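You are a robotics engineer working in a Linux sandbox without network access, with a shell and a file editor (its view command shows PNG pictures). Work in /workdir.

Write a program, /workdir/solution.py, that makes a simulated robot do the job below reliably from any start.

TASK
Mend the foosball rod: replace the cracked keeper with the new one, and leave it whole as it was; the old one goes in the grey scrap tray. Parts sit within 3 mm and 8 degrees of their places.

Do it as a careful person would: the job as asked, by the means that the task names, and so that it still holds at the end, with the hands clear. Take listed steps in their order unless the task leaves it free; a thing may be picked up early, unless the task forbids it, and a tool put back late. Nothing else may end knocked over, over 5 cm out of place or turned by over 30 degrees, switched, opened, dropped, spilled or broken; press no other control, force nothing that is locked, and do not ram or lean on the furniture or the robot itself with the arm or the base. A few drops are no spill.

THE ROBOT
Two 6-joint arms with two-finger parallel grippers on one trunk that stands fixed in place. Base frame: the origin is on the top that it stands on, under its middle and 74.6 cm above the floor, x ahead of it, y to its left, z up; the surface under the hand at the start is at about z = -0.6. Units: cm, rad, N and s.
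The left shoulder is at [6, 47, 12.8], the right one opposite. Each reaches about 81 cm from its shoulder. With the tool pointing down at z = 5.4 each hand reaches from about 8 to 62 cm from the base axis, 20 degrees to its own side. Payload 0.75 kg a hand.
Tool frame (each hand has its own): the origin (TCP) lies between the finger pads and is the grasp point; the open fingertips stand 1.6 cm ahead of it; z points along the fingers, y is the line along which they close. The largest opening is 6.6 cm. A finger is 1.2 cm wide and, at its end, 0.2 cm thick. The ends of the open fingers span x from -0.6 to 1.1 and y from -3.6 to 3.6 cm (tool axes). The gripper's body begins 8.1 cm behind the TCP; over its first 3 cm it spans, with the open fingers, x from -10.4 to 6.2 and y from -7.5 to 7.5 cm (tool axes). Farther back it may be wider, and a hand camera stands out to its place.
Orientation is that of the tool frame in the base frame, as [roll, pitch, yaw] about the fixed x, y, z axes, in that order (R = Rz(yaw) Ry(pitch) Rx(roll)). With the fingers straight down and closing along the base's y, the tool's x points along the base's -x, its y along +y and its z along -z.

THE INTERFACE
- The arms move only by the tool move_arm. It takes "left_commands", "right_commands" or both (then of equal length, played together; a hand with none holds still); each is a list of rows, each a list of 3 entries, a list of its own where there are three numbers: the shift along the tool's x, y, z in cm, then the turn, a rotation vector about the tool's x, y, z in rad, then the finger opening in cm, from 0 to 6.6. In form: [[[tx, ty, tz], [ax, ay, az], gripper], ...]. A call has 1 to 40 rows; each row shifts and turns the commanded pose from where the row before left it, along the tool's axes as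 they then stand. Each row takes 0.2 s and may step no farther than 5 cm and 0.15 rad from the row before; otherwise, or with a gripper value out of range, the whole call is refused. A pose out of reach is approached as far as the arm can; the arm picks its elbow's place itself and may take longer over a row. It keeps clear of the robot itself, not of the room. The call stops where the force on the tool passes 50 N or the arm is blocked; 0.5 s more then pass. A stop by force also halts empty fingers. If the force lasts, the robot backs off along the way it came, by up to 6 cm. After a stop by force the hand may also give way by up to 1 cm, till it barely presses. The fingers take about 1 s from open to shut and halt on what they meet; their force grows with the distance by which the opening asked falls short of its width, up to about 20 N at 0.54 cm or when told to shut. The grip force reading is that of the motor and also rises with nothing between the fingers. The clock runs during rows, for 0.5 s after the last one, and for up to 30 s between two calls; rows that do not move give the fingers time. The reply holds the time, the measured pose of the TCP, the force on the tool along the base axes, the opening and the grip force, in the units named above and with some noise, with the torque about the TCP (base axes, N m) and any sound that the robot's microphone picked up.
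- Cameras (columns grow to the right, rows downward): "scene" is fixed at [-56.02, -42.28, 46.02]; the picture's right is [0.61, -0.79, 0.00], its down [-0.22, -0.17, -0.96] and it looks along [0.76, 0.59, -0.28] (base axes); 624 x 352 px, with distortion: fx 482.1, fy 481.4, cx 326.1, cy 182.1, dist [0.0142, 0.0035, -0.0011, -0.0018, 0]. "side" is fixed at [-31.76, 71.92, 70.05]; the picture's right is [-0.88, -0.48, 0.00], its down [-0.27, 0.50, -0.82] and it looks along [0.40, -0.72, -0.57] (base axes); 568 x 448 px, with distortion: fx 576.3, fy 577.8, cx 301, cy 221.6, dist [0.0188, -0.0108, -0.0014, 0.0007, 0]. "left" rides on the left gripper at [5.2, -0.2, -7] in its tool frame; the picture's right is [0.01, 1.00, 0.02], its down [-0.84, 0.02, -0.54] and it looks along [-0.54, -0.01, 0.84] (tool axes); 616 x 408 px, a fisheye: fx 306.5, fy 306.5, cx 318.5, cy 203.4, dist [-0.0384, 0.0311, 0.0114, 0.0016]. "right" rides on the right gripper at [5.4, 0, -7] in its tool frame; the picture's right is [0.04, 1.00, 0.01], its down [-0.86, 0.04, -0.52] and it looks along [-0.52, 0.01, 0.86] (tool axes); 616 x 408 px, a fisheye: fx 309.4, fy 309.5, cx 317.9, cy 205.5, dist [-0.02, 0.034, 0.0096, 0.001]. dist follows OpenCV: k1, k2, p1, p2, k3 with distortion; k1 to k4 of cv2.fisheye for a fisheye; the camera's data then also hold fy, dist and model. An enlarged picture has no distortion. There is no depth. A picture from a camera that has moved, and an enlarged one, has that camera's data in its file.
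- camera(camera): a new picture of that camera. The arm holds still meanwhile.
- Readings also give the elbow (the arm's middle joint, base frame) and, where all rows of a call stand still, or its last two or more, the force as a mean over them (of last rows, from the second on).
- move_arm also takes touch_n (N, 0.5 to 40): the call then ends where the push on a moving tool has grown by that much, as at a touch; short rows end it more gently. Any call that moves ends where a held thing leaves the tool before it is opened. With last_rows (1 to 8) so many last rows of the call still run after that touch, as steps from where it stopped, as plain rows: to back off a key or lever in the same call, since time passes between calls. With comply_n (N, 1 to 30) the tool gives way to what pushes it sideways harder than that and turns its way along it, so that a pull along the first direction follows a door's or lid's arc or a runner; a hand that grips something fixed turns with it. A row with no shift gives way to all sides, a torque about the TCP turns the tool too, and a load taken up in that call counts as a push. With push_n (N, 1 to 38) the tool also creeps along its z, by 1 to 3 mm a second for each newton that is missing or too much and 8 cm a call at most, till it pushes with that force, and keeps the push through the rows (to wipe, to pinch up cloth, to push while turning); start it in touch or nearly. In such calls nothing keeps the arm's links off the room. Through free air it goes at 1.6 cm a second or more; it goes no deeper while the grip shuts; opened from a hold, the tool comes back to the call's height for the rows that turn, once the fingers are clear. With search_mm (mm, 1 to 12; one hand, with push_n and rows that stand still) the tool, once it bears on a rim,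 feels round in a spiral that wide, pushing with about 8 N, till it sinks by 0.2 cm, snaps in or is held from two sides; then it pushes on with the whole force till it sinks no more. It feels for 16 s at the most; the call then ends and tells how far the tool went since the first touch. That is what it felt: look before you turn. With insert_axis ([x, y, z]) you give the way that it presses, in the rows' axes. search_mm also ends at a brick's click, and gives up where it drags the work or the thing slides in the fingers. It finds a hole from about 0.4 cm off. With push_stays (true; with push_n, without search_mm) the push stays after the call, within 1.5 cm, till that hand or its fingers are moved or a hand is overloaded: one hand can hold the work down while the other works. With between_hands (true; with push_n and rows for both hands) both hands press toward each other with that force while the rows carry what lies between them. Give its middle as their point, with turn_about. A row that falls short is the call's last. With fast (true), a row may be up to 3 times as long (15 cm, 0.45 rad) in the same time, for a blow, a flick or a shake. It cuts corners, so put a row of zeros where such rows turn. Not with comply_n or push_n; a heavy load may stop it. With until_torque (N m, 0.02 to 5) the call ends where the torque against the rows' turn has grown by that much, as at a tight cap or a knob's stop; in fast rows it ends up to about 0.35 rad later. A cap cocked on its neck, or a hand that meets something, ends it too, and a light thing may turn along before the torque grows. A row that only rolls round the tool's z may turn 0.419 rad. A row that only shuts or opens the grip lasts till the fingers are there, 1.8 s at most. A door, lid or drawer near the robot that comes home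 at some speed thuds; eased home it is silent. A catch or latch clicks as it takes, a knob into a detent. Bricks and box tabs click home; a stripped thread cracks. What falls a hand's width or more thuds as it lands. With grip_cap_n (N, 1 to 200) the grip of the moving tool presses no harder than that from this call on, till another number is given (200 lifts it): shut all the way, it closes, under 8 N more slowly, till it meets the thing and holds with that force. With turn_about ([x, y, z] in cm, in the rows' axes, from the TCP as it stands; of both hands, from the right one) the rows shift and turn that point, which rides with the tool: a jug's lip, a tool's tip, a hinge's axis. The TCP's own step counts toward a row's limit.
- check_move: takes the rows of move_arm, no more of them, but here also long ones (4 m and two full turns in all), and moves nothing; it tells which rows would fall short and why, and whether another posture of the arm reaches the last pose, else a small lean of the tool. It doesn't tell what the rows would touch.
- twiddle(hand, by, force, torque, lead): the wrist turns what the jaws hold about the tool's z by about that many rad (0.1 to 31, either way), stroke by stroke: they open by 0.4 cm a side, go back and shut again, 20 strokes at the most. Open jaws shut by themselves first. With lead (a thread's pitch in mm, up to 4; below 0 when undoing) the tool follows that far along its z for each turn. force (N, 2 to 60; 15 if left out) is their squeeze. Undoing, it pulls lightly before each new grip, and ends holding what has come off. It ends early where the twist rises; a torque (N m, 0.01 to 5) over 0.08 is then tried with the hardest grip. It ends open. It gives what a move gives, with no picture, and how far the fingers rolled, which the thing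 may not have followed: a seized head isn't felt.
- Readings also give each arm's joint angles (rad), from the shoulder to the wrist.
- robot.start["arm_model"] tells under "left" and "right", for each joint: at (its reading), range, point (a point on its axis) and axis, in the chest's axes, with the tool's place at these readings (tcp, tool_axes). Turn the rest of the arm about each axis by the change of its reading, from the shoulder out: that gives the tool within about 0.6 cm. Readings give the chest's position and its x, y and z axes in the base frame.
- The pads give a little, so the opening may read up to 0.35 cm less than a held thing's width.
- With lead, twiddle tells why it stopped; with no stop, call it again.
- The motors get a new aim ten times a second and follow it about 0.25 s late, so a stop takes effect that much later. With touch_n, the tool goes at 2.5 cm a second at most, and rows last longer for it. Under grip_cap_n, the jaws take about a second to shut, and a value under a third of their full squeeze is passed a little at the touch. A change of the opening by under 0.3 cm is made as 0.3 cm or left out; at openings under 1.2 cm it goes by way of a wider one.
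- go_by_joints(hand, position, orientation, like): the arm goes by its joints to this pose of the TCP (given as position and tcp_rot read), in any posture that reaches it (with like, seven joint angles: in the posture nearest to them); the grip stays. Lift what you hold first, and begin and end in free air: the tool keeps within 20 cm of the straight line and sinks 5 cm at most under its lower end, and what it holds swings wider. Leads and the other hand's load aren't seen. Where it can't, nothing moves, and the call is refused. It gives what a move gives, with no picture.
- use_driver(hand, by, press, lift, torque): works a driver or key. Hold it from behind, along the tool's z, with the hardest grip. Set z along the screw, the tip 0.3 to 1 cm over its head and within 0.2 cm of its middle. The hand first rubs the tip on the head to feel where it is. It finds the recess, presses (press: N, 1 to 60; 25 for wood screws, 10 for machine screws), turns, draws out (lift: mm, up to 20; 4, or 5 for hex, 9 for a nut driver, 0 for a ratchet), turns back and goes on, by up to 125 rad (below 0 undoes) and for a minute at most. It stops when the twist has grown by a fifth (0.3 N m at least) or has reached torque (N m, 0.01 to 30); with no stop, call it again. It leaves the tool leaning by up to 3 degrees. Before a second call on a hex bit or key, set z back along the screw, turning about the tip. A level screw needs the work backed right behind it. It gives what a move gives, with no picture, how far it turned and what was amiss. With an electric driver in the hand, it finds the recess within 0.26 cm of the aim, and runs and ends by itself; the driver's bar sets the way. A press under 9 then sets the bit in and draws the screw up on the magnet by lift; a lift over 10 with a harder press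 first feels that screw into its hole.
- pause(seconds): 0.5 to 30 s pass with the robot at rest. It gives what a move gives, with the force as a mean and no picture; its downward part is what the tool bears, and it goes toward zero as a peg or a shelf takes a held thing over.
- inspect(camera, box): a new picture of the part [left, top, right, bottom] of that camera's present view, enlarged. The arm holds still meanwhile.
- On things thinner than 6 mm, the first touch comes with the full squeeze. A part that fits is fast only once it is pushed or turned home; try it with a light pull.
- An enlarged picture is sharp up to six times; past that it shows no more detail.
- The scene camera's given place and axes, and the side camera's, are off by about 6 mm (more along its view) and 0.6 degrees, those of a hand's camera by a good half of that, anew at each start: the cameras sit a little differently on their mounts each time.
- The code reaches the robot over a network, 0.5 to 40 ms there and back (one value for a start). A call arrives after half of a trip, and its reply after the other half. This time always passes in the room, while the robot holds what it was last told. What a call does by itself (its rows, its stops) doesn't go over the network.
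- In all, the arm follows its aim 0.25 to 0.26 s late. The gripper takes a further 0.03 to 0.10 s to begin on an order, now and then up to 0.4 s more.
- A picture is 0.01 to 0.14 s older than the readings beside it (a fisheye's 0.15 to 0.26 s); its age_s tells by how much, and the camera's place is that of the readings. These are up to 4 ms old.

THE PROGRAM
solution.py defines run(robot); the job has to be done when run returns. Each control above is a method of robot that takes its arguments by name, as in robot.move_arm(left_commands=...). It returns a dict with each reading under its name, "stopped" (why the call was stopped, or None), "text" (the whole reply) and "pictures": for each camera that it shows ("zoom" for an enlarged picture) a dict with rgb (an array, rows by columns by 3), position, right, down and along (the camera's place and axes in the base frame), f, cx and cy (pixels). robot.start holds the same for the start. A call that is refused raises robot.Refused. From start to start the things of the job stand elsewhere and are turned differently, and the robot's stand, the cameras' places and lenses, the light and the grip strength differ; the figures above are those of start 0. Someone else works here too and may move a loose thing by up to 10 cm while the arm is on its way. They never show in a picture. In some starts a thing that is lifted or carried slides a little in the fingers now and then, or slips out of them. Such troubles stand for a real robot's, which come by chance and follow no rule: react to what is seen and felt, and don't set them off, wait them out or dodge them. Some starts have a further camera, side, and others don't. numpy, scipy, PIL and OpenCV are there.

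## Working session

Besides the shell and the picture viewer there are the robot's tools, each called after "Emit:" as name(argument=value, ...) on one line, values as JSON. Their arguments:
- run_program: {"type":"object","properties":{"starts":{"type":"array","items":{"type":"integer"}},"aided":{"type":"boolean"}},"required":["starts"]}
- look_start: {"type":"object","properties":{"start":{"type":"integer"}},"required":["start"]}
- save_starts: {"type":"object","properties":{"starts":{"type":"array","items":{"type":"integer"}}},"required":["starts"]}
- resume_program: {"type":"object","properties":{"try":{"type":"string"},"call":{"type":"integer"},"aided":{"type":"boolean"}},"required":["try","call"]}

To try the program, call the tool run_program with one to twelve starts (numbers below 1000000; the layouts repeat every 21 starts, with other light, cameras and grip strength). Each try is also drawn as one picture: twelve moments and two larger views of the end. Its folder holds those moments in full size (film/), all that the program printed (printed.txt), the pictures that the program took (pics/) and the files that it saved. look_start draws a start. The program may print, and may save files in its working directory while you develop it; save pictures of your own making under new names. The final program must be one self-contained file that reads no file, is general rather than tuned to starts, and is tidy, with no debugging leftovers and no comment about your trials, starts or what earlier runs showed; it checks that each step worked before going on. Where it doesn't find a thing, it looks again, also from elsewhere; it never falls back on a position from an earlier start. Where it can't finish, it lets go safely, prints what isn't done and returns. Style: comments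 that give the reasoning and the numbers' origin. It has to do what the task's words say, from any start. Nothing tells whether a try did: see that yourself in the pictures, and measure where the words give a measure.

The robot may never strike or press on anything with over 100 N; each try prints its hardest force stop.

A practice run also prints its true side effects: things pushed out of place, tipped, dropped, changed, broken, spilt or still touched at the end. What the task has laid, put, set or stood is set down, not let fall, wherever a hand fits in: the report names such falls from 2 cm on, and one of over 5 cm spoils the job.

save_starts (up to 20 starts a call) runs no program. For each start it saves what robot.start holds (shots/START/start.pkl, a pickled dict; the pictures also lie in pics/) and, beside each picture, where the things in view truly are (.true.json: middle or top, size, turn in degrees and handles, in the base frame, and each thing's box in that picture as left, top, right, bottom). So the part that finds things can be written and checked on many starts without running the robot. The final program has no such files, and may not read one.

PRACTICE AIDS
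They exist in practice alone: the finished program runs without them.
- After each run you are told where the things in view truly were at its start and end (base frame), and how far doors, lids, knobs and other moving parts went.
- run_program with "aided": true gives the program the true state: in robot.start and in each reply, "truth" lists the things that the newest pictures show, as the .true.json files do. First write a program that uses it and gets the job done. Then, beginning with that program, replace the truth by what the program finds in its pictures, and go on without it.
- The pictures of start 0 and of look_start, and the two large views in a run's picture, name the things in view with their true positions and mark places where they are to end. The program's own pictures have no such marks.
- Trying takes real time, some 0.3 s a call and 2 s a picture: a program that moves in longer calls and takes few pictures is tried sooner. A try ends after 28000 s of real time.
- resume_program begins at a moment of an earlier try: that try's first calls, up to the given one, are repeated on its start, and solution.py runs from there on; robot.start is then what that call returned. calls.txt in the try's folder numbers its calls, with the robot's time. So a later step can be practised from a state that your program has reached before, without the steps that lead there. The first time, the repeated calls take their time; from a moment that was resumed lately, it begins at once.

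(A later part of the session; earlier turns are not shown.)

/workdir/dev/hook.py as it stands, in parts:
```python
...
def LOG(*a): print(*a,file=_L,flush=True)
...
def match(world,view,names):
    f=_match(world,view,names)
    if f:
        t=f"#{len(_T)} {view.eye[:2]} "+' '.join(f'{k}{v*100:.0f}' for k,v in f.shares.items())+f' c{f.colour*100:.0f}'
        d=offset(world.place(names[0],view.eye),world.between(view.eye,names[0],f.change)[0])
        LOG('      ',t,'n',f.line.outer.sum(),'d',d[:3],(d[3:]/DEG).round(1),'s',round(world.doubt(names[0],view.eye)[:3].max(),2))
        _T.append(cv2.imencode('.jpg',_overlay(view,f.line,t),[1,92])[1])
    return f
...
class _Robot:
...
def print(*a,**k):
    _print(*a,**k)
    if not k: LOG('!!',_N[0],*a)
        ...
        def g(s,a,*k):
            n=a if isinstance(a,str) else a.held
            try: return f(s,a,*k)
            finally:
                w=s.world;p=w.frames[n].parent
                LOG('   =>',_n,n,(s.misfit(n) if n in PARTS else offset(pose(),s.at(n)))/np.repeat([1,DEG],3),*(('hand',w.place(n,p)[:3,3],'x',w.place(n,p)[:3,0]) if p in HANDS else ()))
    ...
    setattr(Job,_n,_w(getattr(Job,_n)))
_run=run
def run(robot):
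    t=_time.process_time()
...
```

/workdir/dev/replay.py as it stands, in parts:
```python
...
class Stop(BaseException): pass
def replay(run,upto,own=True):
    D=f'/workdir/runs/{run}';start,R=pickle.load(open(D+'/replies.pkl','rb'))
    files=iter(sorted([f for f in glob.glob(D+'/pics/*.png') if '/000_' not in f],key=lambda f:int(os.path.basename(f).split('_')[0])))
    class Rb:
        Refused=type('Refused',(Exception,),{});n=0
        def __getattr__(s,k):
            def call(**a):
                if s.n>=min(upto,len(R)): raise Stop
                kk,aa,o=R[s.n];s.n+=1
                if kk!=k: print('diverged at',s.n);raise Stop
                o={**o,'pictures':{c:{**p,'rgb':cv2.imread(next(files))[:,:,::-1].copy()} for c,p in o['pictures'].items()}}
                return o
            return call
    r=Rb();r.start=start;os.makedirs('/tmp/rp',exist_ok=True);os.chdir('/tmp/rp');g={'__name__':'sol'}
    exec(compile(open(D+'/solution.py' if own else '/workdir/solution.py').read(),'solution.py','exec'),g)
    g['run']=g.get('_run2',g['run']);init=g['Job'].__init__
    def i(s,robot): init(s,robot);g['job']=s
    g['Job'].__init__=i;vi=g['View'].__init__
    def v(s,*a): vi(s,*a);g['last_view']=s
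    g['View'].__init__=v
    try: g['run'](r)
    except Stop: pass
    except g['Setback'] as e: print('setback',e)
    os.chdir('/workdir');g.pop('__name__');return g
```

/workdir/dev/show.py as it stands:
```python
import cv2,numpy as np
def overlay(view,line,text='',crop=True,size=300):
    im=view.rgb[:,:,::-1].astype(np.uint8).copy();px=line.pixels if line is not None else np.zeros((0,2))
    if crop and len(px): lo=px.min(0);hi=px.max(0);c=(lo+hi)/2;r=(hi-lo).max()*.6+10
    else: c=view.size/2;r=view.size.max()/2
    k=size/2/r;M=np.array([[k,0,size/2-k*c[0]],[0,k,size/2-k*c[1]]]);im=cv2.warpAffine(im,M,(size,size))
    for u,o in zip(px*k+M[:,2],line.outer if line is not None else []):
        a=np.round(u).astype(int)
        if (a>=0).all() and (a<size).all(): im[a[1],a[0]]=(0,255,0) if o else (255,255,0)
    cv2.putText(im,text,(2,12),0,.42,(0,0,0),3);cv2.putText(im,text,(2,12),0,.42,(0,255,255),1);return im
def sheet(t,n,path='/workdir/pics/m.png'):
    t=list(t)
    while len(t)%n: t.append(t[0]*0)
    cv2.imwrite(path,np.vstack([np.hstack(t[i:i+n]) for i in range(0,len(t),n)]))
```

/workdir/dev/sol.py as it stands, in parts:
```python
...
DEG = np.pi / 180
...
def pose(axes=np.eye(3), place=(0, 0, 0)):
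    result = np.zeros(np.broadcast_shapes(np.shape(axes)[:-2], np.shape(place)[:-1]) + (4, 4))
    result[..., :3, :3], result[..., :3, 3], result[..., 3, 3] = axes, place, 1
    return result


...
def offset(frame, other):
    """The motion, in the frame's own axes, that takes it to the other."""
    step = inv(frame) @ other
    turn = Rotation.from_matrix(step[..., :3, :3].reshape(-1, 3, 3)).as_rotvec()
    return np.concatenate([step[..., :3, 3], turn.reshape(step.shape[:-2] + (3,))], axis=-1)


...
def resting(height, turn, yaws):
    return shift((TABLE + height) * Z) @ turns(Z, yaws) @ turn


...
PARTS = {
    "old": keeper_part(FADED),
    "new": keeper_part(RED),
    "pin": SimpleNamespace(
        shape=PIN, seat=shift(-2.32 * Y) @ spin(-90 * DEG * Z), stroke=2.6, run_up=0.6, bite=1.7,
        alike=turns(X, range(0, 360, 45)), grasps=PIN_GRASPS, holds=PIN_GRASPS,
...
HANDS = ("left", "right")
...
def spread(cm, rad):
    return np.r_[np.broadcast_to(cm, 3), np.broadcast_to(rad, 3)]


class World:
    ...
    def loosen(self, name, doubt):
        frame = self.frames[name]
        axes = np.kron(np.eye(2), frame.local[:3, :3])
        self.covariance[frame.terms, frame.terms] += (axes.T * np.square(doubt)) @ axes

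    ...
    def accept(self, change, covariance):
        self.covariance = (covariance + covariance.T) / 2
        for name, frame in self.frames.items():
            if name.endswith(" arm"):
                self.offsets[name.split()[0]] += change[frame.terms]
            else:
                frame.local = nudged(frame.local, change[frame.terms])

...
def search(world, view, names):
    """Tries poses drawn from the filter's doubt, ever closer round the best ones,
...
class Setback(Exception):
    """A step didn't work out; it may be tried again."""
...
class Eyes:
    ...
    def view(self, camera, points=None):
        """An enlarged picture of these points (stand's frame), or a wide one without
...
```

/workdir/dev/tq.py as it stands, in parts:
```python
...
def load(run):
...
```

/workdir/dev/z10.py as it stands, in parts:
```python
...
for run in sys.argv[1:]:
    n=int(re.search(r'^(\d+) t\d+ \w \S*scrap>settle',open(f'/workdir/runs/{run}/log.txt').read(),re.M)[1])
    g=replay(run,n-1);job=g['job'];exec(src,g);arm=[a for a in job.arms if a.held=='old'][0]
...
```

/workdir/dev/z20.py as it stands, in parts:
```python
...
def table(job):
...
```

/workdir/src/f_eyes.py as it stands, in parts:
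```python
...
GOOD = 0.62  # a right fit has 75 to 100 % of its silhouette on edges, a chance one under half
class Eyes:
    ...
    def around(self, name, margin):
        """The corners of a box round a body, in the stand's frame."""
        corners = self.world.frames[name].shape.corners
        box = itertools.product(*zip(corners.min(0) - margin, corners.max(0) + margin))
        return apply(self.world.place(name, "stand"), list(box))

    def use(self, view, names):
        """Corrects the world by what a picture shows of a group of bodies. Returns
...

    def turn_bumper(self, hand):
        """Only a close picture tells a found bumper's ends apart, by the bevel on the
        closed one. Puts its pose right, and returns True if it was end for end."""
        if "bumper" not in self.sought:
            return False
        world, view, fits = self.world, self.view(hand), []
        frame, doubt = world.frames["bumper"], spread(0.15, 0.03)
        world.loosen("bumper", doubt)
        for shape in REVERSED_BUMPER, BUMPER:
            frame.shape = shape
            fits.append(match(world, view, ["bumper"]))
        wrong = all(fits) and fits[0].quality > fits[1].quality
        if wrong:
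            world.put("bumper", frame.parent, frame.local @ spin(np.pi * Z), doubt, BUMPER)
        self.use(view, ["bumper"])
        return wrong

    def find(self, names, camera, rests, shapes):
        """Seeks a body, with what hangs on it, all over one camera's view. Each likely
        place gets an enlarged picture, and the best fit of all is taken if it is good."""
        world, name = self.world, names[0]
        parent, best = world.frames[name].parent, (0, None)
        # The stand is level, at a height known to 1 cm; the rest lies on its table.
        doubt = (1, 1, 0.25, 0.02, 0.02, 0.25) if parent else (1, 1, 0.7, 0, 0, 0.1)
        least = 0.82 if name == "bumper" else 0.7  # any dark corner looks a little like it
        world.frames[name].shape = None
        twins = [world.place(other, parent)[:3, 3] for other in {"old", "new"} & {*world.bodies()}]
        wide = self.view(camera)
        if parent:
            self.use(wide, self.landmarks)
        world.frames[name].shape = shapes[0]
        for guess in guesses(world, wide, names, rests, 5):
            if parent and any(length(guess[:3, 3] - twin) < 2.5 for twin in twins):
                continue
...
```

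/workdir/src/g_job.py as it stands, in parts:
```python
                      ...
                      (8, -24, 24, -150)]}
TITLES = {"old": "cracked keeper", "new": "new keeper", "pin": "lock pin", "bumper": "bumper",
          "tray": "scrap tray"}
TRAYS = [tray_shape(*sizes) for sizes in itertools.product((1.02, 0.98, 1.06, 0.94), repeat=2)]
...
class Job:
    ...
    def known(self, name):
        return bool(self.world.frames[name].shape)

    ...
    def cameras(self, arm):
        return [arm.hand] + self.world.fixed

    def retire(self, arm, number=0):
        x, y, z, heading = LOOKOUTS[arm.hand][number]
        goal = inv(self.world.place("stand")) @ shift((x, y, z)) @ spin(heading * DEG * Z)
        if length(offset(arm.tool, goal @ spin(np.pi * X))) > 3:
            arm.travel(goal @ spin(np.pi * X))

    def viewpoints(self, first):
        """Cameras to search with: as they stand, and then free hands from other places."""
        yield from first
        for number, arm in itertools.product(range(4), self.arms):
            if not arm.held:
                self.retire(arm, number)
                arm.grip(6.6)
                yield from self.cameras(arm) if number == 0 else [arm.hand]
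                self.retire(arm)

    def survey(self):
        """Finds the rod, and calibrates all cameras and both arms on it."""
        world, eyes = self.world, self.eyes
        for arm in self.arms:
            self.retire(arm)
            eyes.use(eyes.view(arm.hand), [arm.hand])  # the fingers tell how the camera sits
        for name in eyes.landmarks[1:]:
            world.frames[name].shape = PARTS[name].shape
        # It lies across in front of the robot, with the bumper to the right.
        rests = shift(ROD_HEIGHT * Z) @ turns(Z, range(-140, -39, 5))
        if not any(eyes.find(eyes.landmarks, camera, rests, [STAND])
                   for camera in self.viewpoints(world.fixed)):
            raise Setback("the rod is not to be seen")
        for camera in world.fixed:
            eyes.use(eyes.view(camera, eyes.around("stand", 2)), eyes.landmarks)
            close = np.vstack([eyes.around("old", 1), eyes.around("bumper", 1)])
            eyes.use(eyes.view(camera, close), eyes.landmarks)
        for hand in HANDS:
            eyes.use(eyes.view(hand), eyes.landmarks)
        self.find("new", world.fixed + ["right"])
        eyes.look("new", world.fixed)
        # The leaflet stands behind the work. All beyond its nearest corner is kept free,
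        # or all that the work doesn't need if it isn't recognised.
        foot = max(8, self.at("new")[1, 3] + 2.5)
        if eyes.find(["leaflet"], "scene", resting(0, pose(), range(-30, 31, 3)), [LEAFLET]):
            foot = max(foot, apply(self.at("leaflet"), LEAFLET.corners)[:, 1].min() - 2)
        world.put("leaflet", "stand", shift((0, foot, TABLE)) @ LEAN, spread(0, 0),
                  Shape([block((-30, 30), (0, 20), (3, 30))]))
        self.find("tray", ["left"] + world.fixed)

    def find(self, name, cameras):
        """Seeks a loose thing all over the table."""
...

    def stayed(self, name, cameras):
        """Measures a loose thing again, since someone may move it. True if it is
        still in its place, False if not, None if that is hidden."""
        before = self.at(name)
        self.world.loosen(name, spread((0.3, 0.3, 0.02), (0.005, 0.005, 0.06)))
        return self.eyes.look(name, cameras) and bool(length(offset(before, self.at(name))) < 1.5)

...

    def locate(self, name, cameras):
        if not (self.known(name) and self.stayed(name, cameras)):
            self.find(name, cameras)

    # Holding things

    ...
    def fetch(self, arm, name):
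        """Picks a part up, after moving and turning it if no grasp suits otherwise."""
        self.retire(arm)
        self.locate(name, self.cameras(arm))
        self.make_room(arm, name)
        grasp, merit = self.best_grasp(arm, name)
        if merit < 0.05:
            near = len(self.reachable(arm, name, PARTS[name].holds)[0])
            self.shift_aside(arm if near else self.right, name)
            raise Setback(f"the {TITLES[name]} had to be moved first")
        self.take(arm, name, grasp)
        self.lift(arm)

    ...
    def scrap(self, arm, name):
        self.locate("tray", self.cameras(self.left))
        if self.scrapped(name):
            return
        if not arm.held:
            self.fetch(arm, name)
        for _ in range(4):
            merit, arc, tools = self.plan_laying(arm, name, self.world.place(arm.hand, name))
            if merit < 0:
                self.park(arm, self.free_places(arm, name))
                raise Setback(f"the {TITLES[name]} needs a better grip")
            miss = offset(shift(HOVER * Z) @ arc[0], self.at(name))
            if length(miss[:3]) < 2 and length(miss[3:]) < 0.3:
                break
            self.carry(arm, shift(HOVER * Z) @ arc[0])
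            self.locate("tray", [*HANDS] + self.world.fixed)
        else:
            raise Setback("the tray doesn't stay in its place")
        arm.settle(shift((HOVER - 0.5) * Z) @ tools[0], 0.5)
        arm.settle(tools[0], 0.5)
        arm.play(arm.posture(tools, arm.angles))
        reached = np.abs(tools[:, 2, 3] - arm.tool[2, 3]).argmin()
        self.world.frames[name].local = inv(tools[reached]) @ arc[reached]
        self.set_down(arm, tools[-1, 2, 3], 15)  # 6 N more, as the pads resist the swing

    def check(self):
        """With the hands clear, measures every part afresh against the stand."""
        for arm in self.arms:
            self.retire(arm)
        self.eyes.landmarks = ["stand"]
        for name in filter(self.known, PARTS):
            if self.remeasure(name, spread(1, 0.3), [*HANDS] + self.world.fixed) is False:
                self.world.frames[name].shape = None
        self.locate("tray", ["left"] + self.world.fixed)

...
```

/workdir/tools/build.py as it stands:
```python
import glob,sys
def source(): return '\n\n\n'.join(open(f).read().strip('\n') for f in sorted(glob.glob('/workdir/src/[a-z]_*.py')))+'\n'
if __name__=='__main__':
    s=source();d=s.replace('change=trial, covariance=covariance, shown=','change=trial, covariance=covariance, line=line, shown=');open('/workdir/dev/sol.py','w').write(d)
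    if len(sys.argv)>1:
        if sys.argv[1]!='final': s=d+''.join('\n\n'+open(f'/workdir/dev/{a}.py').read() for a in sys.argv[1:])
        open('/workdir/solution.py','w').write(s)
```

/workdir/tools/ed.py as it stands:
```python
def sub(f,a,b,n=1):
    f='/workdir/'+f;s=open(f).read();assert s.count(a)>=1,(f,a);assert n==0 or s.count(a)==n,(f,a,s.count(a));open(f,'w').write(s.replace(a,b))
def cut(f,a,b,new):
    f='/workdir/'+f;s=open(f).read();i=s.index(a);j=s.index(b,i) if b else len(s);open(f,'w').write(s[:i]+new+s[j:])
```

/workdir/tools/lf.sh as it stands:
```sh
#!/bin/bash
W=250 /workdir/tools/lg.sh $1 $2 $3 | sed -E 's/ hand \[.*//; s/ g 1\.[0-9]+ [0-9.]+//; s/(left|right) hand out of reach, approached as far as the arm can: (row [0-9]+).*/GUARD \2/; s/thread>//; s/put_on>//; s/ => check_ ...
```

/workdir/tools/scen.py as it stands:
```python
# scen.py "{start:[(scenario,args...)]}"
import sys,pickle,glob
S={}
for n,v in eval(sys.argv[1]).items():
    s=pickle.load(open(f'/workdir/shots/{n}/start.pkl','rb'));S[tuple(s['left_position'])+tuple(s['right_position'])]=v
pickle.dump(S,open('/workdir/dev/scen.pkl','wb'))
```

View /workdir/pics/m.png

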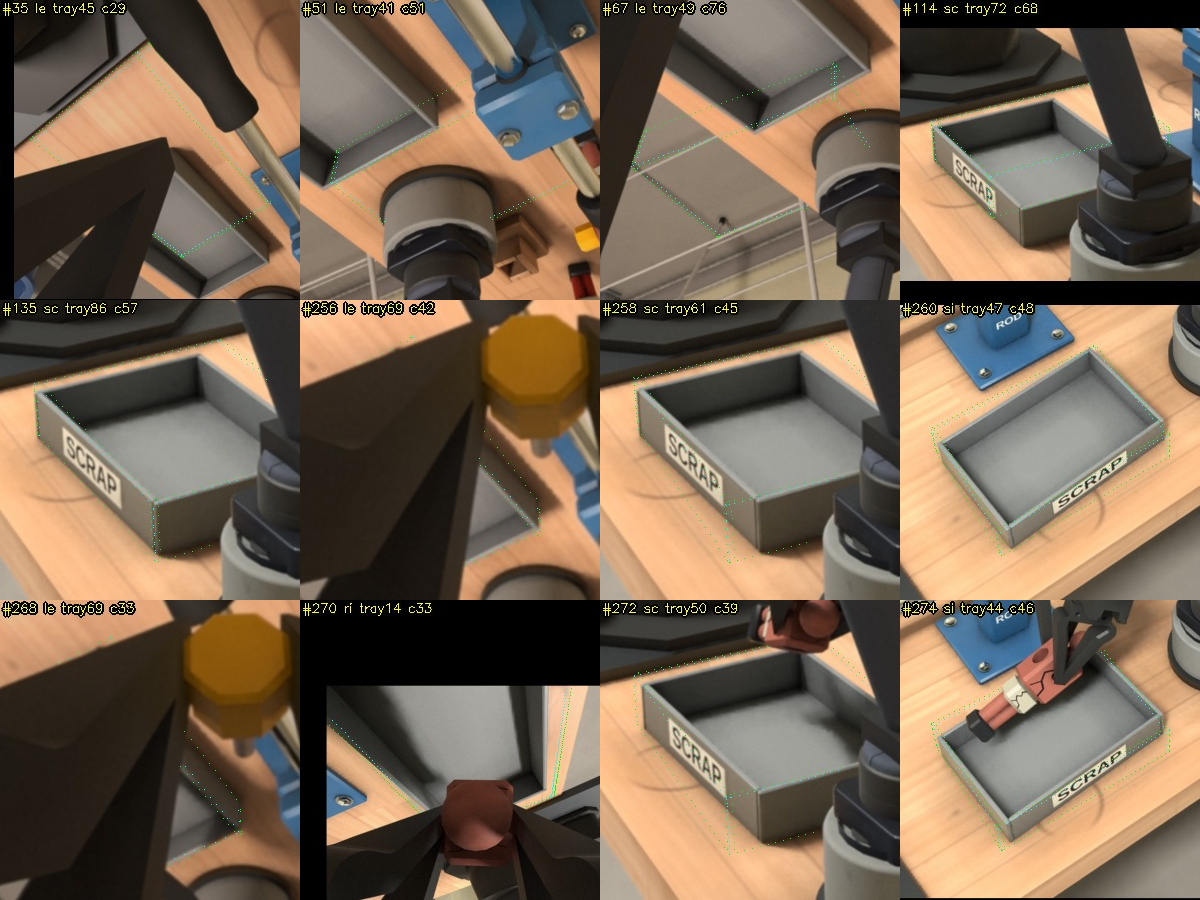

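```bash
cd /workdir && python3 - <<'E'
import json,glob
S={}
for n in range(21):
    for f in glob.glob(f'/workdir/shots/{n}/pics/*.true.json'):
        j=json.load(open(f));j=j if isinstance(j,list) else j.get('things',j)
        for t in j:
            if 'tray' in t['name']: S.setdefault(n,set()).add(tuple(t.get('size',())))
for n,v in S.items(): print(n,sorted(v),end='; ')
E
cat > dev/traytest.py <<'E'
import sys,pickle,copy,numpy as np,io,contextlib,re
from replay import replay
out={}
for run in sys.argv[2:]:
    n=0;N=[]
    for l in open(f'/workdir/runs/{run}/log.txt'):
        if l[0].isdigit(): n=int(l.split()[0])
        if '=> stayed tray' in l: N.append(n)
    snaps=[]
    import builtins
    # collect a copy of the world, and the views, at each check of the tray
    def hook(g):
        look=g['Eyes'].look;view=g['Eyes'].view;cur=[None]
        def l(s,name,cams):
            if name=='tray': cur[0]=[];snaps.append((copy.deepcopy(s.world),cur[0]))
            try: return look(s,name,cams)
            finally: cur[0]=None
        def v(s,*a):
            r=view(s,*a)
            if cur[0] is not None and r: cur[0].append(r)
            return r
        g['Eyes'].look=l;g['Eyes'].view=v
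    with contextlib.redirect_stdout(io.StringIO()): g=replay(run,N[1],hook=hook)
    rng=np.random.default_rng(0);line=run
    for w,views in snaps[:2]:
        line+=' |';fr=w.frames['tray'];home=fr.local.copy()
        for v in views:
            fr.local=home;f=g['_match'](w,v,['tray'])
            if f: line+=f' {v.eye[:2]}{f.quality*100:.0f}/{f.shown*100:.0f}'
            for k in range(12):
                a=rng.uniform(0,7);fr.local=g['shift'](rng.uniform(2.5,9)*np.array([np.cos(a),np.sin(a),0]))@home@g['spin'](rng.normal(0,.15)*g['Z'])
                h=g['_match'](w,v,['tray'])
                if h and np.linalg.norm(h.change[fr.terms])<1.5: out.setdefault('wrong',[]).append((v.eye[:2],h.quality,h.shown,h.colour))
            if f: out.setdefault('right',[]).append((v.eye[:2],f.quality,f.shown,f.colour))
    print(line,flush=True)
pickle.dump(out,open(sys.argv[1],'wb'))
E
python3 - <<'E'
import sys;sys.path.insert(0,'/workdir/tools')
from ed import *
sub('dev/replay.py','def replay(run,upto,own=True):','def replay(run,upto,own=True,hook=None):')
sub('dev/replay.py',"    try: g['run'](r)","    if hook: hook(g)\n    try: g['run'](r)")
E
cd dev; export OMP_NUM_THREADS=1; (timeout 560 python3 traytest.py /tmp/t0.pkl 044_start364 035_start32{4,5,6,7,8,9} > /tmp/t0.txt 2>&1 &  timeout 560 python3 traytest.py /tmp/t1.pkl 035_start33{0,1,2,3,4,5} 036_start222 > /tmp/t1.txt 2>&1; wait); echo; cat /tmp/t0.txt /tmp/t1.txt
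```

```text
0 [(14.9, 10.0), (16.0, 11.1, 3.3)]; 2 [(15.8, 11.0), (17.0, 12.3, 3.3)]; 3 [(15.9, 11.7), (17.1, 13.0, 3.7)]; 4 [(16.3, 11.6), (17.6, 12.9, 3.6)]; 5 [(14.8, 11.4), (16.0, 12.7, 3.4)]; 6 [(16.3, 11.2), (17.5, 12.5, 3.3)]; 7 [(16.1, 10.3), (17.3, 11.4, 3.3)]; 8 [(16.1, 11.1), (17.4, 12.4, 3.7)]; 9 [(16.9, 10.5), (18.2, 11.7, 3.6)]; 10 [(15.7, 10.7)]; 12 [(16.4, 11.6), (17.6, 12.9, 3.8)]; 13 [(16.1, 11.7), (17.3, 13.0, 3.7)]; 14 [(17.1, 10.3), (18.4, 11.4, 3.6)]; 15 [(17.4, 11.9, 3.3)]; 16 [(15.0, 10.9), (16.2, 12.1, 3.8)]; 17 [(16.9, 10.4)]; 18 [(16.8, 11.0), (18.0, 12.3, 3.4)]; 19 [(15.9, 10.7), (17.1, 11.9, 3.3)]; 
044_start364 | le69/33 sc84/65 si82/100 | le71/33 ri61/21 sc87/60 si81/88
035_start324 | le100/53 sc79/51 si98/100 | le94/52 ri100/27 sc84/49 si96/91
035_start325 | le89/39 sc79/58 si75/91 | le87/36 ri100/33 sc81/58 si78/83
035_start326 | le96/43 sc78/79 si90/80 | le94/44 ri100/32 sc79/75 si80/70
035_start327 | le93/22 sc87/80 si54/101 | le71/22 ri74/37 sc84/77 si64/96
035_start328 | le85/42 sc88/98 si94/100 | le77/43 ri99/51 sc87/88 si91/93
035_start329 | le96/62 sc99/100 si88/71 | le92/62 ri100/40 sc99/90 si85/60
035_start330 | le100/26 sc99/100 si78/93 | le98/26 ri100/24 sc97/66 si80/22
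035_start331 | le100/17 sc91/80 si97/100 | le89/17 ri95/38 sc94/71 si94/91
035_start332 | le88/41 sc96/96 si99/101 | le89/41 ri100/36 sc95/88 si98/90
035_start333 | le94/66 sc84/70 si91/81 | le85/65 ri97/27 sc91/61 si94/75
035_start334 | le99/38 sc81/101 si74/65 | le98/36 ri99/28 sc79/26 si63/51
035_start335 | le98/62 sc76/81 si90/100 | le90/61 ri96/23 sc77/74 si84/91
036_start222 | le98/26 sc66/73 si65/100 | le81/27 ri99/36 sc70/71 si57/96
```

```bash
cd /workdir && python3 - <<'E'
import pickle,numpy as np
A=[pickle.load(open(f'/tmp/t{i}.pkl','rb')) for i in (0,1)]
for k in ('right','wrong'):
    R=[r for a in A for r in a[k]]
    for cam in ('le','ri','sc','si'):
        v=np.array([r[1:] for r in R if r[0]==cam])
        print(k,cam,len(v),'q pct',np.percentile(v[:,0],[5,50,95,99,100]).round(2),'>=.62',(v[:,0]>=.62).mean().round(3),'>=.75',(v[:,0]>=.75).mean().round(3),'>=.62 & shown>.45',((v[:,0]>=.62)&(v[:,1]>.45)).mean().round(3))
E
diff <(cat src/*.py) <(cat old/v34/*.py) && echo same_as_v34; tail -3 solution.py | cut -c1-80
```

```text
right le 28 q pct [0.71 0.92 1.   1.   1.  ] >=.62 1.0 >=.75 0.893 >=.62 & shown>.45 0.286
right ri 14 q pct [0.69 0.99 1.   1.   1.  ] >=.62 0.929 >=.75 0.857 >=.62 & shown>.45 0.071
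right sc 28 q pct [0.72 0.84 0.99 0.99 0.99] >=.62 1.0 >=.75 0.929 >=.62 & shown>.45 0.964
right si 28 q pct [0.59 0.85 0.98 0.99 0.99] >=.62 0.929 >=.75 0.786 >=.62 & shown>.45 0.893
wrong le 262 q pct [0.1  0.33 0.58 0.68 0.82] >=.62 0.038 >=.75 0.008 >=.62 & shown>.45 0.0
wrong ri 165 q pct [0.07 0.39 0.92 0.99 1.  ] >=.62 0.212 >=.75 0.127 >=.62 & shown>.45 0.03
wrong sc 317 q pct [0.08 0.31 0.57 0.71 0.84] >=.62 0.032 >=.75 0.006 >=.62 & shown>.45 0.028
wrong si 323 q pct [0.12 0.26 0.61 0.66 0.73] >=.62 0.043 >=.75 0.0 >=.62 & shown>.45 0.037
same_as_v34
    try: _run(_Robot(robot))
    finally:
        _pk.dump(_T,open('tiles.pkl','wb'));_pk.dump((robot.start,_R),open('repl
```

```bash
cd /workdir && cat > /tmp/e.py <<'E'
import sys;sys.path.insert(0,'/workdir/tools')
from ed import *
J='src/g_job.py';F='src/f_eyes.py'
sub(F,'''    def turn_bumper(self, hand):''','''    def confirm_tray(self, shapes):
        """Measures the tray in the size that suits it best, or forgets it if it isn't
        there. Any straight edge is like a part of its rim, so no camera is trusted
        alone: they vote, each by how much of it they see."""
        world, frame, views, votes = self.world, self.world.frames["tray"], [], [(0, None, [])]
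        for camera in [*HANDS] + world.fixed:
            views.append(self.view(camera, None if camera in HANDS else self.around("tray", 3)))
            self.use(views[-1], self.landmarks)
        world.loosen("tray", spread((0.3, 0.3, 0.02), (0.005, 0.005, 0.06)))
        for shape in shapes:
            frame.shape = shape
            fits = list(filter(None, (view and match(world, view, ["tray"]) for view in views)))
            if fits:
                votes.append((np.average([fit.quality for fit in fits],
                                         weights=[fit.shown for fit in fits]), shape, fits))
        quality, frame.shape, fits = max(votes, key=lambda vote: vote[0])
        if quality < GOOD:
            frame.shape = None
            return False
        best = max(fits, key=lambda fit: (fit.quality - 0.5) * fit.shown)
        world.accept(best.change, best.covariance)
        return True

    def turn_bumper(self, hand):''')
sub(F,'''        least = 0.82 if name == "bumper" else 0.7  # any dark corner looks a little like it
''','''        least = 0.82 if name in ("bumper", "tray") else 0.7  # any dark corner is a bit like these
''')
cut(J,'''        self.find("tray", ["left"] + world.fixed)

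    def find''','''    def stayed(''','''        self.retire(self.left, 1)  # from here it sees its whole side between the fingers
        self.locate_tray()

    def locate_tray(self):
        """Measures the tray again, since someone may move it, and seeks it if need be."""
        eyes, rests = self.eyes, resting(0, pose(), range(0, 180, 8))
        if self.known("tray") and eyes.confirm_tray([self.world.frames["tray"].shape]):
            return
        if not any(eyes.find(["tray"], camera, rests, TRAYS) and eyes.confirm_tray(TRAYS)
                   for camera in self.viewpoints(self.cameras(self.left))):
            raise Setback("the scrap tray is not to be seen")

    def find(self, name, cameras):
        """Seeks a loose part all over the table."""
        rests = np.concatenate(PARTS[name].rests)
        if not any(self.eyes.find([name], camera, rests, [PARTS[name].shape])
                   for camera in self.viewpoints(cameras)):
            raise Setback(f"the {TITLES[name]} is not to be seen")

''')
sub(J,'''"""Measures a loose thing again,''','''"""Measures a loose part again,''')
sub(J,'''"bumper": "bumper",
          "tray": "scrap tray"}''','''"bumper": "bumper"}''')
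sub(J,'''        self.locate("tray", self.cameras(self.left))''','''        self.locate_tray()''')
sub(J,'''self.locate("tray", [*HANDS] + self.world.fixed)''','''self.locate_tray()''')
sub(J,'''self.locate("tray", ["left"] + self.world.fixed)''','''self.locate_tray()''')
sub(J,'''    def locate(self, name, cameras):
        if not (self.known(name) and self.stayed(name, cameras)):
            self.find(name, cameras)

''','')
sub(J,'''        self.locate(name, self.cameras(arm))
''','''        if not (self.known(name) and self.stayed(name, self.cameras(arm))):
            self.find(name, self.cameras(arm))
''')
E
python3 /tmp/e.py; grep -n "locate" src/*.py dev/mock.py dev/hook.py dev/inject.py; awk 'length>100' src/*.py; python3 tools/build.py
cat > dev/traytest2.py <<'E'
import sys,pickle,copy,numpy as np,io,contextlib,re,os
from replay import replay
for run in sys.argv[1:]:
    n=0;N=[]
    for l in open(f'/workdir/runs/{run}/log.txt'):
        if l[0].isdigit(): n=int(l.split()[0])
        if '=> stayed tray' in l: N.append(n)
    snaps=[]
    def hook(g):
        look=g['Eyes'].look;view=g['Eyes'].view;cur=[None]
        def l(s,name,cams):
            if name=='tray': cur[0]=[];snaps.append((copy.deepcopy(s.world),cur[0]))
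            try: return look(s,name,cams)
            finally: cur[0]=None
        def v(s,*a):
            r=view(s,*a)
            if cur[0] is not None and r: cur[0].append(r)
            return r
        g['Eyes'].look=l;g['Eyes'].view=v
    with contextlib.redirect_stdout(io.StringIO()): g=replay(run,N[1],hook=hook)
    rng=np.random.default_rng(0)
    def vote(w,views,shape):
        w.frames['tray'].shape=shape;F=[f for v in views if (f:=g['_match'](w,v,['tray']))]
        return (np.average([f.quality for f in F],weights=[f.shown for f in F]),max(np.linalg.norm(f.change[w.frames['tray'].terms][:2]) for f in F)) if F else (0,0)
    line=run
    for side in 1,0:
        keep=lambda V:[v for v in V if side or v.eye!='side eye']
        w,V=snaps[0];q=[vote(w,keep(V),s)[0] for s in g['TRAYS']];s=g['TRAYS'][int(np.argmax(q))]
        line+=f' | size {(2*s.corners.max(0)[:2]).round(1)} q{max(q):.2f} hover {vote(snaps[1][0],keep(snaps[1][1]),s)[0]:.2f}'
        bad=[]
        for w,V in snaps[:2]:
            fr=w.frames['tray'];home=fr.local.copy()
            for k in range(12):
                a=rng.uniform(0,7);fr.local=g['shift'](rng.uniform(2.5,9)*np.array([np.cos(a),np.sin(a),0]))@home@g['spin'](rng.normal(0,.15)*g['Z']);bad.append(vote(w,keep(V),s)[0])
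            fr.local=home
        line+=f' wrong {np.sort(bad)[-2:].round(2)}'
    print(line,flush=True)
E
cd dev; export OMP_NUM_THREADS=1; (timeout 560 python3 traytest2.py 044_start364 035_start32{4,5,6,7,8,9} > /tmp/t0.txt 2>&1 &  timeout 560 python3 traytest2.py 035_start33{0,1,2,3,4,5} 036_start222 > /tmp/t1.txt 2>&1; wait); cat /tmp/t0.txt /tmp/t1.txt
```

```text
src/g_job.py:130:        self.locate_tray()
src/g_job.py:132:    def locate_tray(self):
src/g_job.py:575:        self.locate_tray()
src/g_job.py:589:            self.locate_tray()
src/g_job.py:607:        self.locate_tray()
044_start364 | size [16.9 11.4] q0.88 hover 0.91 wrong [0.48 0.69] | size [16.9 12.3] q0.85 hover 0.81 wrong [0.52 0.63]
035_start324 | size [18.2 11.4] q0.94 hover 0.96 wrong [0.59 0.64] | size [18.2 11.4] q0.92 hover 0.95 wrong [0.56 0.75]
035_start325 | size [16.9 12.3] q0.80 hover 0.77 wrong [0.51 0.61] | size [18.2 12.3] q0.94 hover 0.78 wrong [0.55 0.68]
035_start326 | size [16.9 11.4] q0.92 hover 0.92 wrong [0.55 0.59] | size [16.9 11.4] q0.92 hover 0.91 wrong [0.54 0.62]
035_start327 | size [17.5 12.8] q0.94 hover 0.92 wrong [0.55 0.57] | size [16.9 12.8] q0.94 hover 0.86 wrong [0.52 0.66]
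035_start328 | size [16.9 12.8] q0.92 hover 0.93 wrong [0.48 0.71] | size [16.9 12.8] q0.88 hover 0.90 wrong [0.5  0.54]
035_start329 | size [18.2 11.4] q0.95 hover 0.95 wrong [0.52 0.61] | size [18.2 11.4] q0.98 hover 0.97 wrong [0.57 0.62]
035_start330 | size [16.9 11.9] q0.97 hover 0.93 wrong [0.54 0.64] | size [16.9 11.4] q0.99 hover 0.98 wrong [0.64 0.66]
035_start331 | size [16.2 12.3] q0.95 hover 0.91 wrong [0.57 0.66] | size [16.2 12.3] q0.92 hover 0.89 wrong [0.57 0.57]
035_start332 | size [18.2 11.4] q0.96 hover 0.96 wrong [0.49 0.75] | size [18.2 11.4] q0.93 hover 0.94 wrong [0.53 0.54]
035_start333 | size [17.5 11.9] q0.91 hover 0.90 wrong [0.53 0.55] | size [18.2 11.9] q0.92 hover 0.94 wrong [0.54 0.55]
035_start334 | size [16.9 11.9] q0.94 hover 0.89 wrong [0.51 0.68] | size [16.9 11.9] q1.00 hover 0.91 wrong [0.58 0.71]
035_start335 | size [17.5 11.4] q0.90 hover 0.90 wrong [0.52 0.68] | size [18.2 11.4] q0.89 hover 0.91 wrong [0.61 0.8 ]
036_start222 | size [17.5 12.8] q0.92 hover 0.92 wrong [0.61 0.81] | size [18.2 12.3] q0.95 hover 0.87 wrong [0.63 0.79]
```

```bash
cd /workdir && cat > /tmp/e.py <<'E'
import sys;sys.path.insert(0,'/workdir/tools')
from ed import *
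J='src/g_job.py';F='src/f_eyes.py'
sub(F,'''        if quality < GOOD:
''','''        if quality < 0.72:  # right fits get some 90 %, those moved along a wall up to 70
''')
sub(J,'''        if not arm.held:
            self.retire(arm)

    def attempt''','''        if arm.held in (None, "old"):  # with the cracked keeper, it may be hiding the tray
            self.retire(arm)

    def attempt''')
sub('dev/hook.py','''_run=run
''','''_ct=Eyes.confirm_tray
def _c(s,shapes):
    r=_ct(s,shapes);f=s.world.frames['tray'];LOG('   => confirm tray',r,len(shapes),offset(pose(),f.local)/np.repeat([1,DEG],3),r and 2*f.shape.corners.max(0));return r
Eyes.confirm_tray=_c
_run=run
''')
E
python3 /tmp/e.py; python3 tools/scen.py "{7:[('noside',),('nolay',)],10:[('move','tray',2.5,-1)],17:[('noside',),('move','tray',-1,-3)],12:[('noside',)],28:[('move','tray',4,2)],31:[('noside',)]}"; python3 tools/build.py hook inject; awk 'length>100' src/*.py
```

```text
(no output)
```

Emit:
run_program(starts=[7,10,17,12], aided=true)

```text
start 7: the program ran to its end; ended at 585 s after 414 calls; force stops 0; side effects: none; picture: runs/045_start7/film.png
truly, at the start (base frame, cm): new keeper middle [5.3, -19.8, 5.7], turned -25.0 degrees; yellow lock pin middle [14.8, 0.3, 9.1], turned -94.0 degrees; black end bumper middle [14.9, -12.3, 9.1], turned 86.0 degrees; cracked keeper middle [15.8, 0.2, 7.0], turned -94.0 degrees; grey scrap tray top [2.0, 19.5, -0.5], turned -90.0 degrees; leaflet middle [39.7, -2.9, 12.4], turned -82.0 degrees; grey scrap tray middle [2.0, 19.5, 0.8], turned -90.0 degrees; figure holder middle [2.0, -9.8, 0.8], turned -94.0 degrees
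truly, at the end (base frame, cm): new keeper middle [15.8, 0.2, 7.0], turned -94.0 degrees; yellow lock pin middle [14.7, 0.3, 9.1], turned -94.0 degrees; black end bumper middle [14.9, -12.3, 9.1], turned -4.0 degrees; cracked keeper middle [2.5, 20.2, 1.3], turned 66.0 degrees; grey scrap tray top [2.0, 19.5, -0.5], turned -90.0 degrees; figure holder middle [2.0, -9.8, 0.8], turned -94.0 degrees; grey scrap tray middle [2.0, 19.5, 0.8], turned -90.0 degrees; leaflet middle [39.7, -2.9, 12.4], turned -82.0 degrees
SCENARIO [('noside',), ('nolay',)]
Setback: the cracked keeper needs a better grip.
Setback: the bumper doesn't show where it was.
The rod is mended.

start 10: the program ran to its end; ended at 601 s after 513 calls; force stops 0; side effects: none; picture: runs/045_start10/film.png
truly, at the start (base frame, cm): new keeper middle [11.7, -24.4, 5.6], turned -17.0 degrees; yellow lock pin middle [12.0, -5.3, 9.1], turned -97.0 degrees; black end bumper middle [11.3, -17.9, 9.1], turned 83.0 degrees; cracked keeper middle [12.9, -5.5, 7.0], turned -97.0 degrees; grey scrap tray top [2.0, 14.8, -0.5], turned -101.0 degrees; leaflet middle [30.9, -2.9, 12.3], turned -104.0 degrees
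truly, at the end (base frame, cm): new keeper middle [12.9, -5.4, 7.0], turned -97.0 degrees; yellow lock pin middle [12.0, -5.3, 9.1], turned -97.0 degrees; black end bumper middle [11.3, -17.9, 9.1], turned -7.0 degrees; cracked keeper middle [2.3, 13.7, 1.3], turned -77.0 degrees; grey scrap tray top [2.0, 14.9, -0.5], turned -101.0 degrees; leaflet middle [30.9, -2.9, 12.3], turned -104.0 degrees; figure holder middle [-6.5, -14.6, 0.8], turned -50.0 degrees; grey scrap tray middle [2.0, 14.9, 0.8], turned -101.0 degrees
SCENARIO [('move', 'tray', 2.5, -1)]
MOVED tray
Setback: the scrap tray is not to be seen.
Setback: the tray doesn't stay in its place.
The rod is mended.

start 17: the program ran to its end; ended at 677 s after 507 calls; force stops 0; side effects: none; picture: runs/045_start17/film.png
truly, at the start (base frame, cm): new keeper middle [20.3, 0.2, 5.7], turned 94.0 degrees; yellow lock pin middle [9.8, -0.6, 9.1], turned -100.0 degrees; black end bumper middle [8.6, -13.1, 9.1], turned 80.0 degrees; cracked keeper middle [10.8, -0.8, 7.0], turned -100.0 degrees; grey scrap tray top [-0.4, 20.0, -0.5], turned -105.0 degrees; leaflet middle [38.3, 1.4, 12.4], turned -97.0 degrees; figure holder middle [-4.5, -13.1, 0.8], turned -49.0 degrees
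truly, at the end (base frame, cm): new keeper middle [10.8, -0.7, 7.0], turned 80.0 degrees; yellow lock pin middle [9.9, -0.6, 9.1], turned -100.0 degrees; black end bumper middle [8.6, -13.1, 9.1], turned 170.0 degrees; cracked keeper middle [-1.5, 19.6, 1.3], turned 71.0 degrees; grey scrap tray top [-0.2, 20.9, -0.5], turned -105.0 degrees; figure holder middle [-4.5, -13.1, 0.8], turned -49.0 degrees; grey scrap tray middle [-0.2, 20.9, 0.9], turned -105.0 degrees; leaflet middle [38.3, 1.4, 12.4], turned -97.0 degrees
SCENARIO [('noside',), ('move', 'tray', -1, -3)]
MOVED tray
Setback: the scrap tray is not to be seen.
Setback: the scrap tray is not to be seen.
Setback: the scrap tray is not to be seen.
Setback: the scrap tray is not to be seen.
Setback: the scrap tray is not to be seen.
Setback: the new keeper has left its seat.
The rod is mended.

start 12: the program ran to its end; ended at 538 s after 397 calls; force stops 0; side effects: none; picture: runs/045_start12/film.png
truly, at the start (base frame, cm): new keeper middle [11.9, -20.7, 5.7], turned -77.0 degrees; yellow lock pin middle [8.4, -2.2, 9.2], turned -104.0 degrees; black end bumper middle [6.2, -14.6, 9.2], turned 76.0 degrees; cracked keeper middle [9.4, -2.4, 7.1], turned -104.0 degrees; grey scrap tray top [0.2, 17.8, -0.4], turned -97.0 degrees; leaflet middle [36.4, -11.6, 12.5], turned -111.0 degrees; figure holder middle [-0.3, -12.1, 0.9], turned 64.0 degrees; grey scrap tray middle [0.2, 17.8, 1.1], turned -97.0 degrees
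truly, at the end (base frame, cm): new keeper middle [9.3, -2.4, 7.1], turned -104.0 degrees; yellow lock pin middle [8.5, -2.2, 9.2], turned -104.0 degrees; black end bumper middle [6.2, -14.6, 9.2], turned 166.0 degrees; cracked keeper middle [-0.1, 16.6, 1.4], turned 98.0 degrees; grey scrap tray top [0.2, 17.9, -0.4], turned -97.0 degrees; leaflet middle [36.4, -11.6, 12.5], turned -111.0 degrees; figure holder middle [-0.3, -12.1, 0.9], turned 64.0 degrees; grey scrap tray middle [0.2, 17.9, 1.1], turned -97.0 degrees
SCENARIO [('noside',)]
Setback: the lock pin isn't home.
The rod is mended.
```

```bash
cd /workdir && cat > tools/trays.py <<'E'
import re,glob,sys,numpy as np
for f in sorted(glob.glob(f'/workdir/runs/{sys.argv[1]}_*/log.txt')):
    print(f.split('/')[-2]);q={};found={};inconf=False
    for l in open(f):
        m=re.match(r'(\d+) pic (\w+) (\S+)',l)
        if m: n=m[1];inconf='confirm' in m[3]
        m=re.search(r'#\d+ (\w+) tray(\d+) c(\d+)',l)
        if m: d=q if inconf else found;d[m[1]]=max(d.get(m[1],0),int(m[2]))
        if '=> confirm' in l: print('  ',n,found or '',' '.join(f'{k}{v}' for k,v in q.items()),re.sub(' +',' ',l[19:]).strip());q={};found={}
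E
python3 tools/trays.py 045
```

```text
045_start10
   41 {'le': 100} le100 ri66 sc94 si95 True 16 [-18.7 -13.47 -9.99 -0.9 0.4 176.65] [16.86 11.86 7.1 ]
   208  le96 sc91 si94 True 1 [-18.57 -13.52 -10.02 -1.01 0.06 176.26] [16.86 11.86 7.1 ]
   218  le50 ri85 sc54 si56 False 1 [ -16.06 -14.51 -10.01 0.92 -0.18 -166.55] False
   254 {'le': 55, 'sc': 96, 'si': 75} le98 ri71 sc94 si94 True 16 [-18.67 -13.61 -10.13 -1.33 -0.49 176.06] [16.86 11.37 7.1 ]
   267  le95 ri100 sc89 si87 True 1 [-18.66 -13.61 -10.13 -1.29 -0.7 176.07] [16.86 11.37 7.1 ]
   276  le90 ri96 sc90 si92 True 1 [-18.66 -13.59 -10.12 -1.23 -0.91 176.05] [16.86 11.37 7.1 ]
   285  le94 ri100 sc90 si90 True 1 [-18.67 -13.59 -10.13 -1.16 -1.05 176.05] [16.86 11.37 7.1 ]
   294  le87 ri97 sc92 si92 True 1 [-18.68 -13.58 -10.13 -1.09 -1.18 176.09] [16.86 11.37 7.1 ]
   300  le94 ri66 sc94 si94 True 1 [-18.68 -13.57 -10.13 -1.06 -1.29 176.04] [16.86 11.37 7.1 ]
   309  le95 ri83 sc95 si88 True 1 [-18.69 -13.57 -10.14 -1. -1.38 176.08] [16.86 11.37 7.1 ]
   318  le91 ri93 sc95 si90 True 1 [-18.77 -13.63 -10.11 -0.77 -1.03 175.99] [16.86 11.37 7.1 ]
   513  le99 ri63 sc95 si92 True 1 [-18.74 -13.61 -10.1 -0.83 -1.13 176.15] [16.86 11.37 7.1 ]
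045_start12
   37 {'le': 100} le99 ri81 sc92 True 16 [-17.41 -13.93 -9.8 -0.06 0.38 7.62] [17.54 12.83 7.1 ]
   151  le87 sc92 True 1 [-17.3 -13.97 -9.85 -0.01 -0.01 7.18] [17.54 12.83 7.1 ]
   160  le65 ri100 sc92 True 1 [-17.28 -13.97 -9.83 0.05 -0.12 7.16] [17.54 12.83 7.1 ]
   167  le78 ri100 sc91 True 1 [-17.25 -13.97 -9.82 0.07 -0.22 7.12] [17.54 12.83 7.1 ]
   397  le88 ri80 sc92 True 1 [-17.29 -13.99 -9.83 0.07 -0.27 7.08] [17.54 12.83 7.1 ]
045_start17
   37 {'le': 100} le100 ri78 sc96 True 16 [-18.83 -14.55 -9.92 0.19 -0.34 175.12] [17.54 11.37 7.1 ]
   153  le94 sc96 True 1 [-18.47 -14.69 -9.98 1.21 -0.52 175. ] [17.54 11.37 7.1 ]
   162  le55 ri10 sc34 False 1 [ -19.47 -17.69 -9.98 -1.08 0.66 -167.81] False
   244 {'le': 97, 'sc': 95} le100 ri82 sc96 True 16 [-18.64 -14.69 -10.09 1.62 0.07 174.94] [17.54 11.37 7.1 ]
   252  le98 ri100 sc96 True 1 [-18.67 -14.71 -10.12 1.63 0.24 175.01] [17.54 11.37 7.1 ]
   507  le98 ri73 sc96 True 1 [-19.38 -14.62 -10.08 1.53 0.17 174.97] [17.54 11.37 7.1 ]
045_start7
   37 {'le': 100} le100 ri67 sc96 True 16 [-18.38 -15.15 -10.08 0.29 -0.67 3.59] [16.86 11.37 7.1 ]
   156  le94 sc91 True 1 [-18.12 -15.25 -10.17 0.2 -0.15 3.53] [16.86 11.37 7.1 ]
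   364  le92 ri45 sc87 True 1 [-18.32 -15.12 -10.18 0.11 -0.27 3.84] [16.86 11.37 7.1 ]
   389  le100 ri46 sc88 True 1 [-18.21 -15.23 -10.21 0.08 -0.08 3.53] [16.86 11.37 7.1 ]
   414  le87 ri55 sc91 True 1 [-18.17 -15.25 -10.21 -0.01 0.06 3.59] [16.86 11.37 7.1 ]
```

```bash
cd /workdir && ls && ls src old | head -60 && wc -l src/*.py && cat tools/build.py
```

```text
dev
old
pics
runs
shots
solution.py
src
start0
tools
old:
a_geom.py
final_032.py
src_011
src_013
v16
v21
v26
v29
v32
v33
v34

src:
a_geom.py
b_things.py
c_world.py
d_vision.py
e_arm.py
f_eyes.py
g_job.py
   190 src/a_geom.py
   137 src/b_things.py
   179 src/c_world.py
   239 src/d_vision.py
   297 src/e_arm.py
   176 src/f_eyes.py
   701 src/g_job.py
  1919 total
import glob,sys
def source(): return '\n\n\n'.join(open(f).read().strip('\n') for f in sorted(glob.glob('/workdir/src/[a-z]_*.py')))+'\n'
if __name__=='__main__':
    s=source();d=s.replace('change=trial, covariance=covariance, shown=','change=trial, covariance=covariance, line=line, shown=');open('/workdir/dev/sol.py','w').write(d)
    if len(sys.argv)>1:
        if sys.argv[1]!='final': s=d+''.join('\n\n'+open(f'/workdir/dev/{a}.py').read() for a in sys.argv[1:])
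        open('/workdir/solution.py','w').write(s)
```

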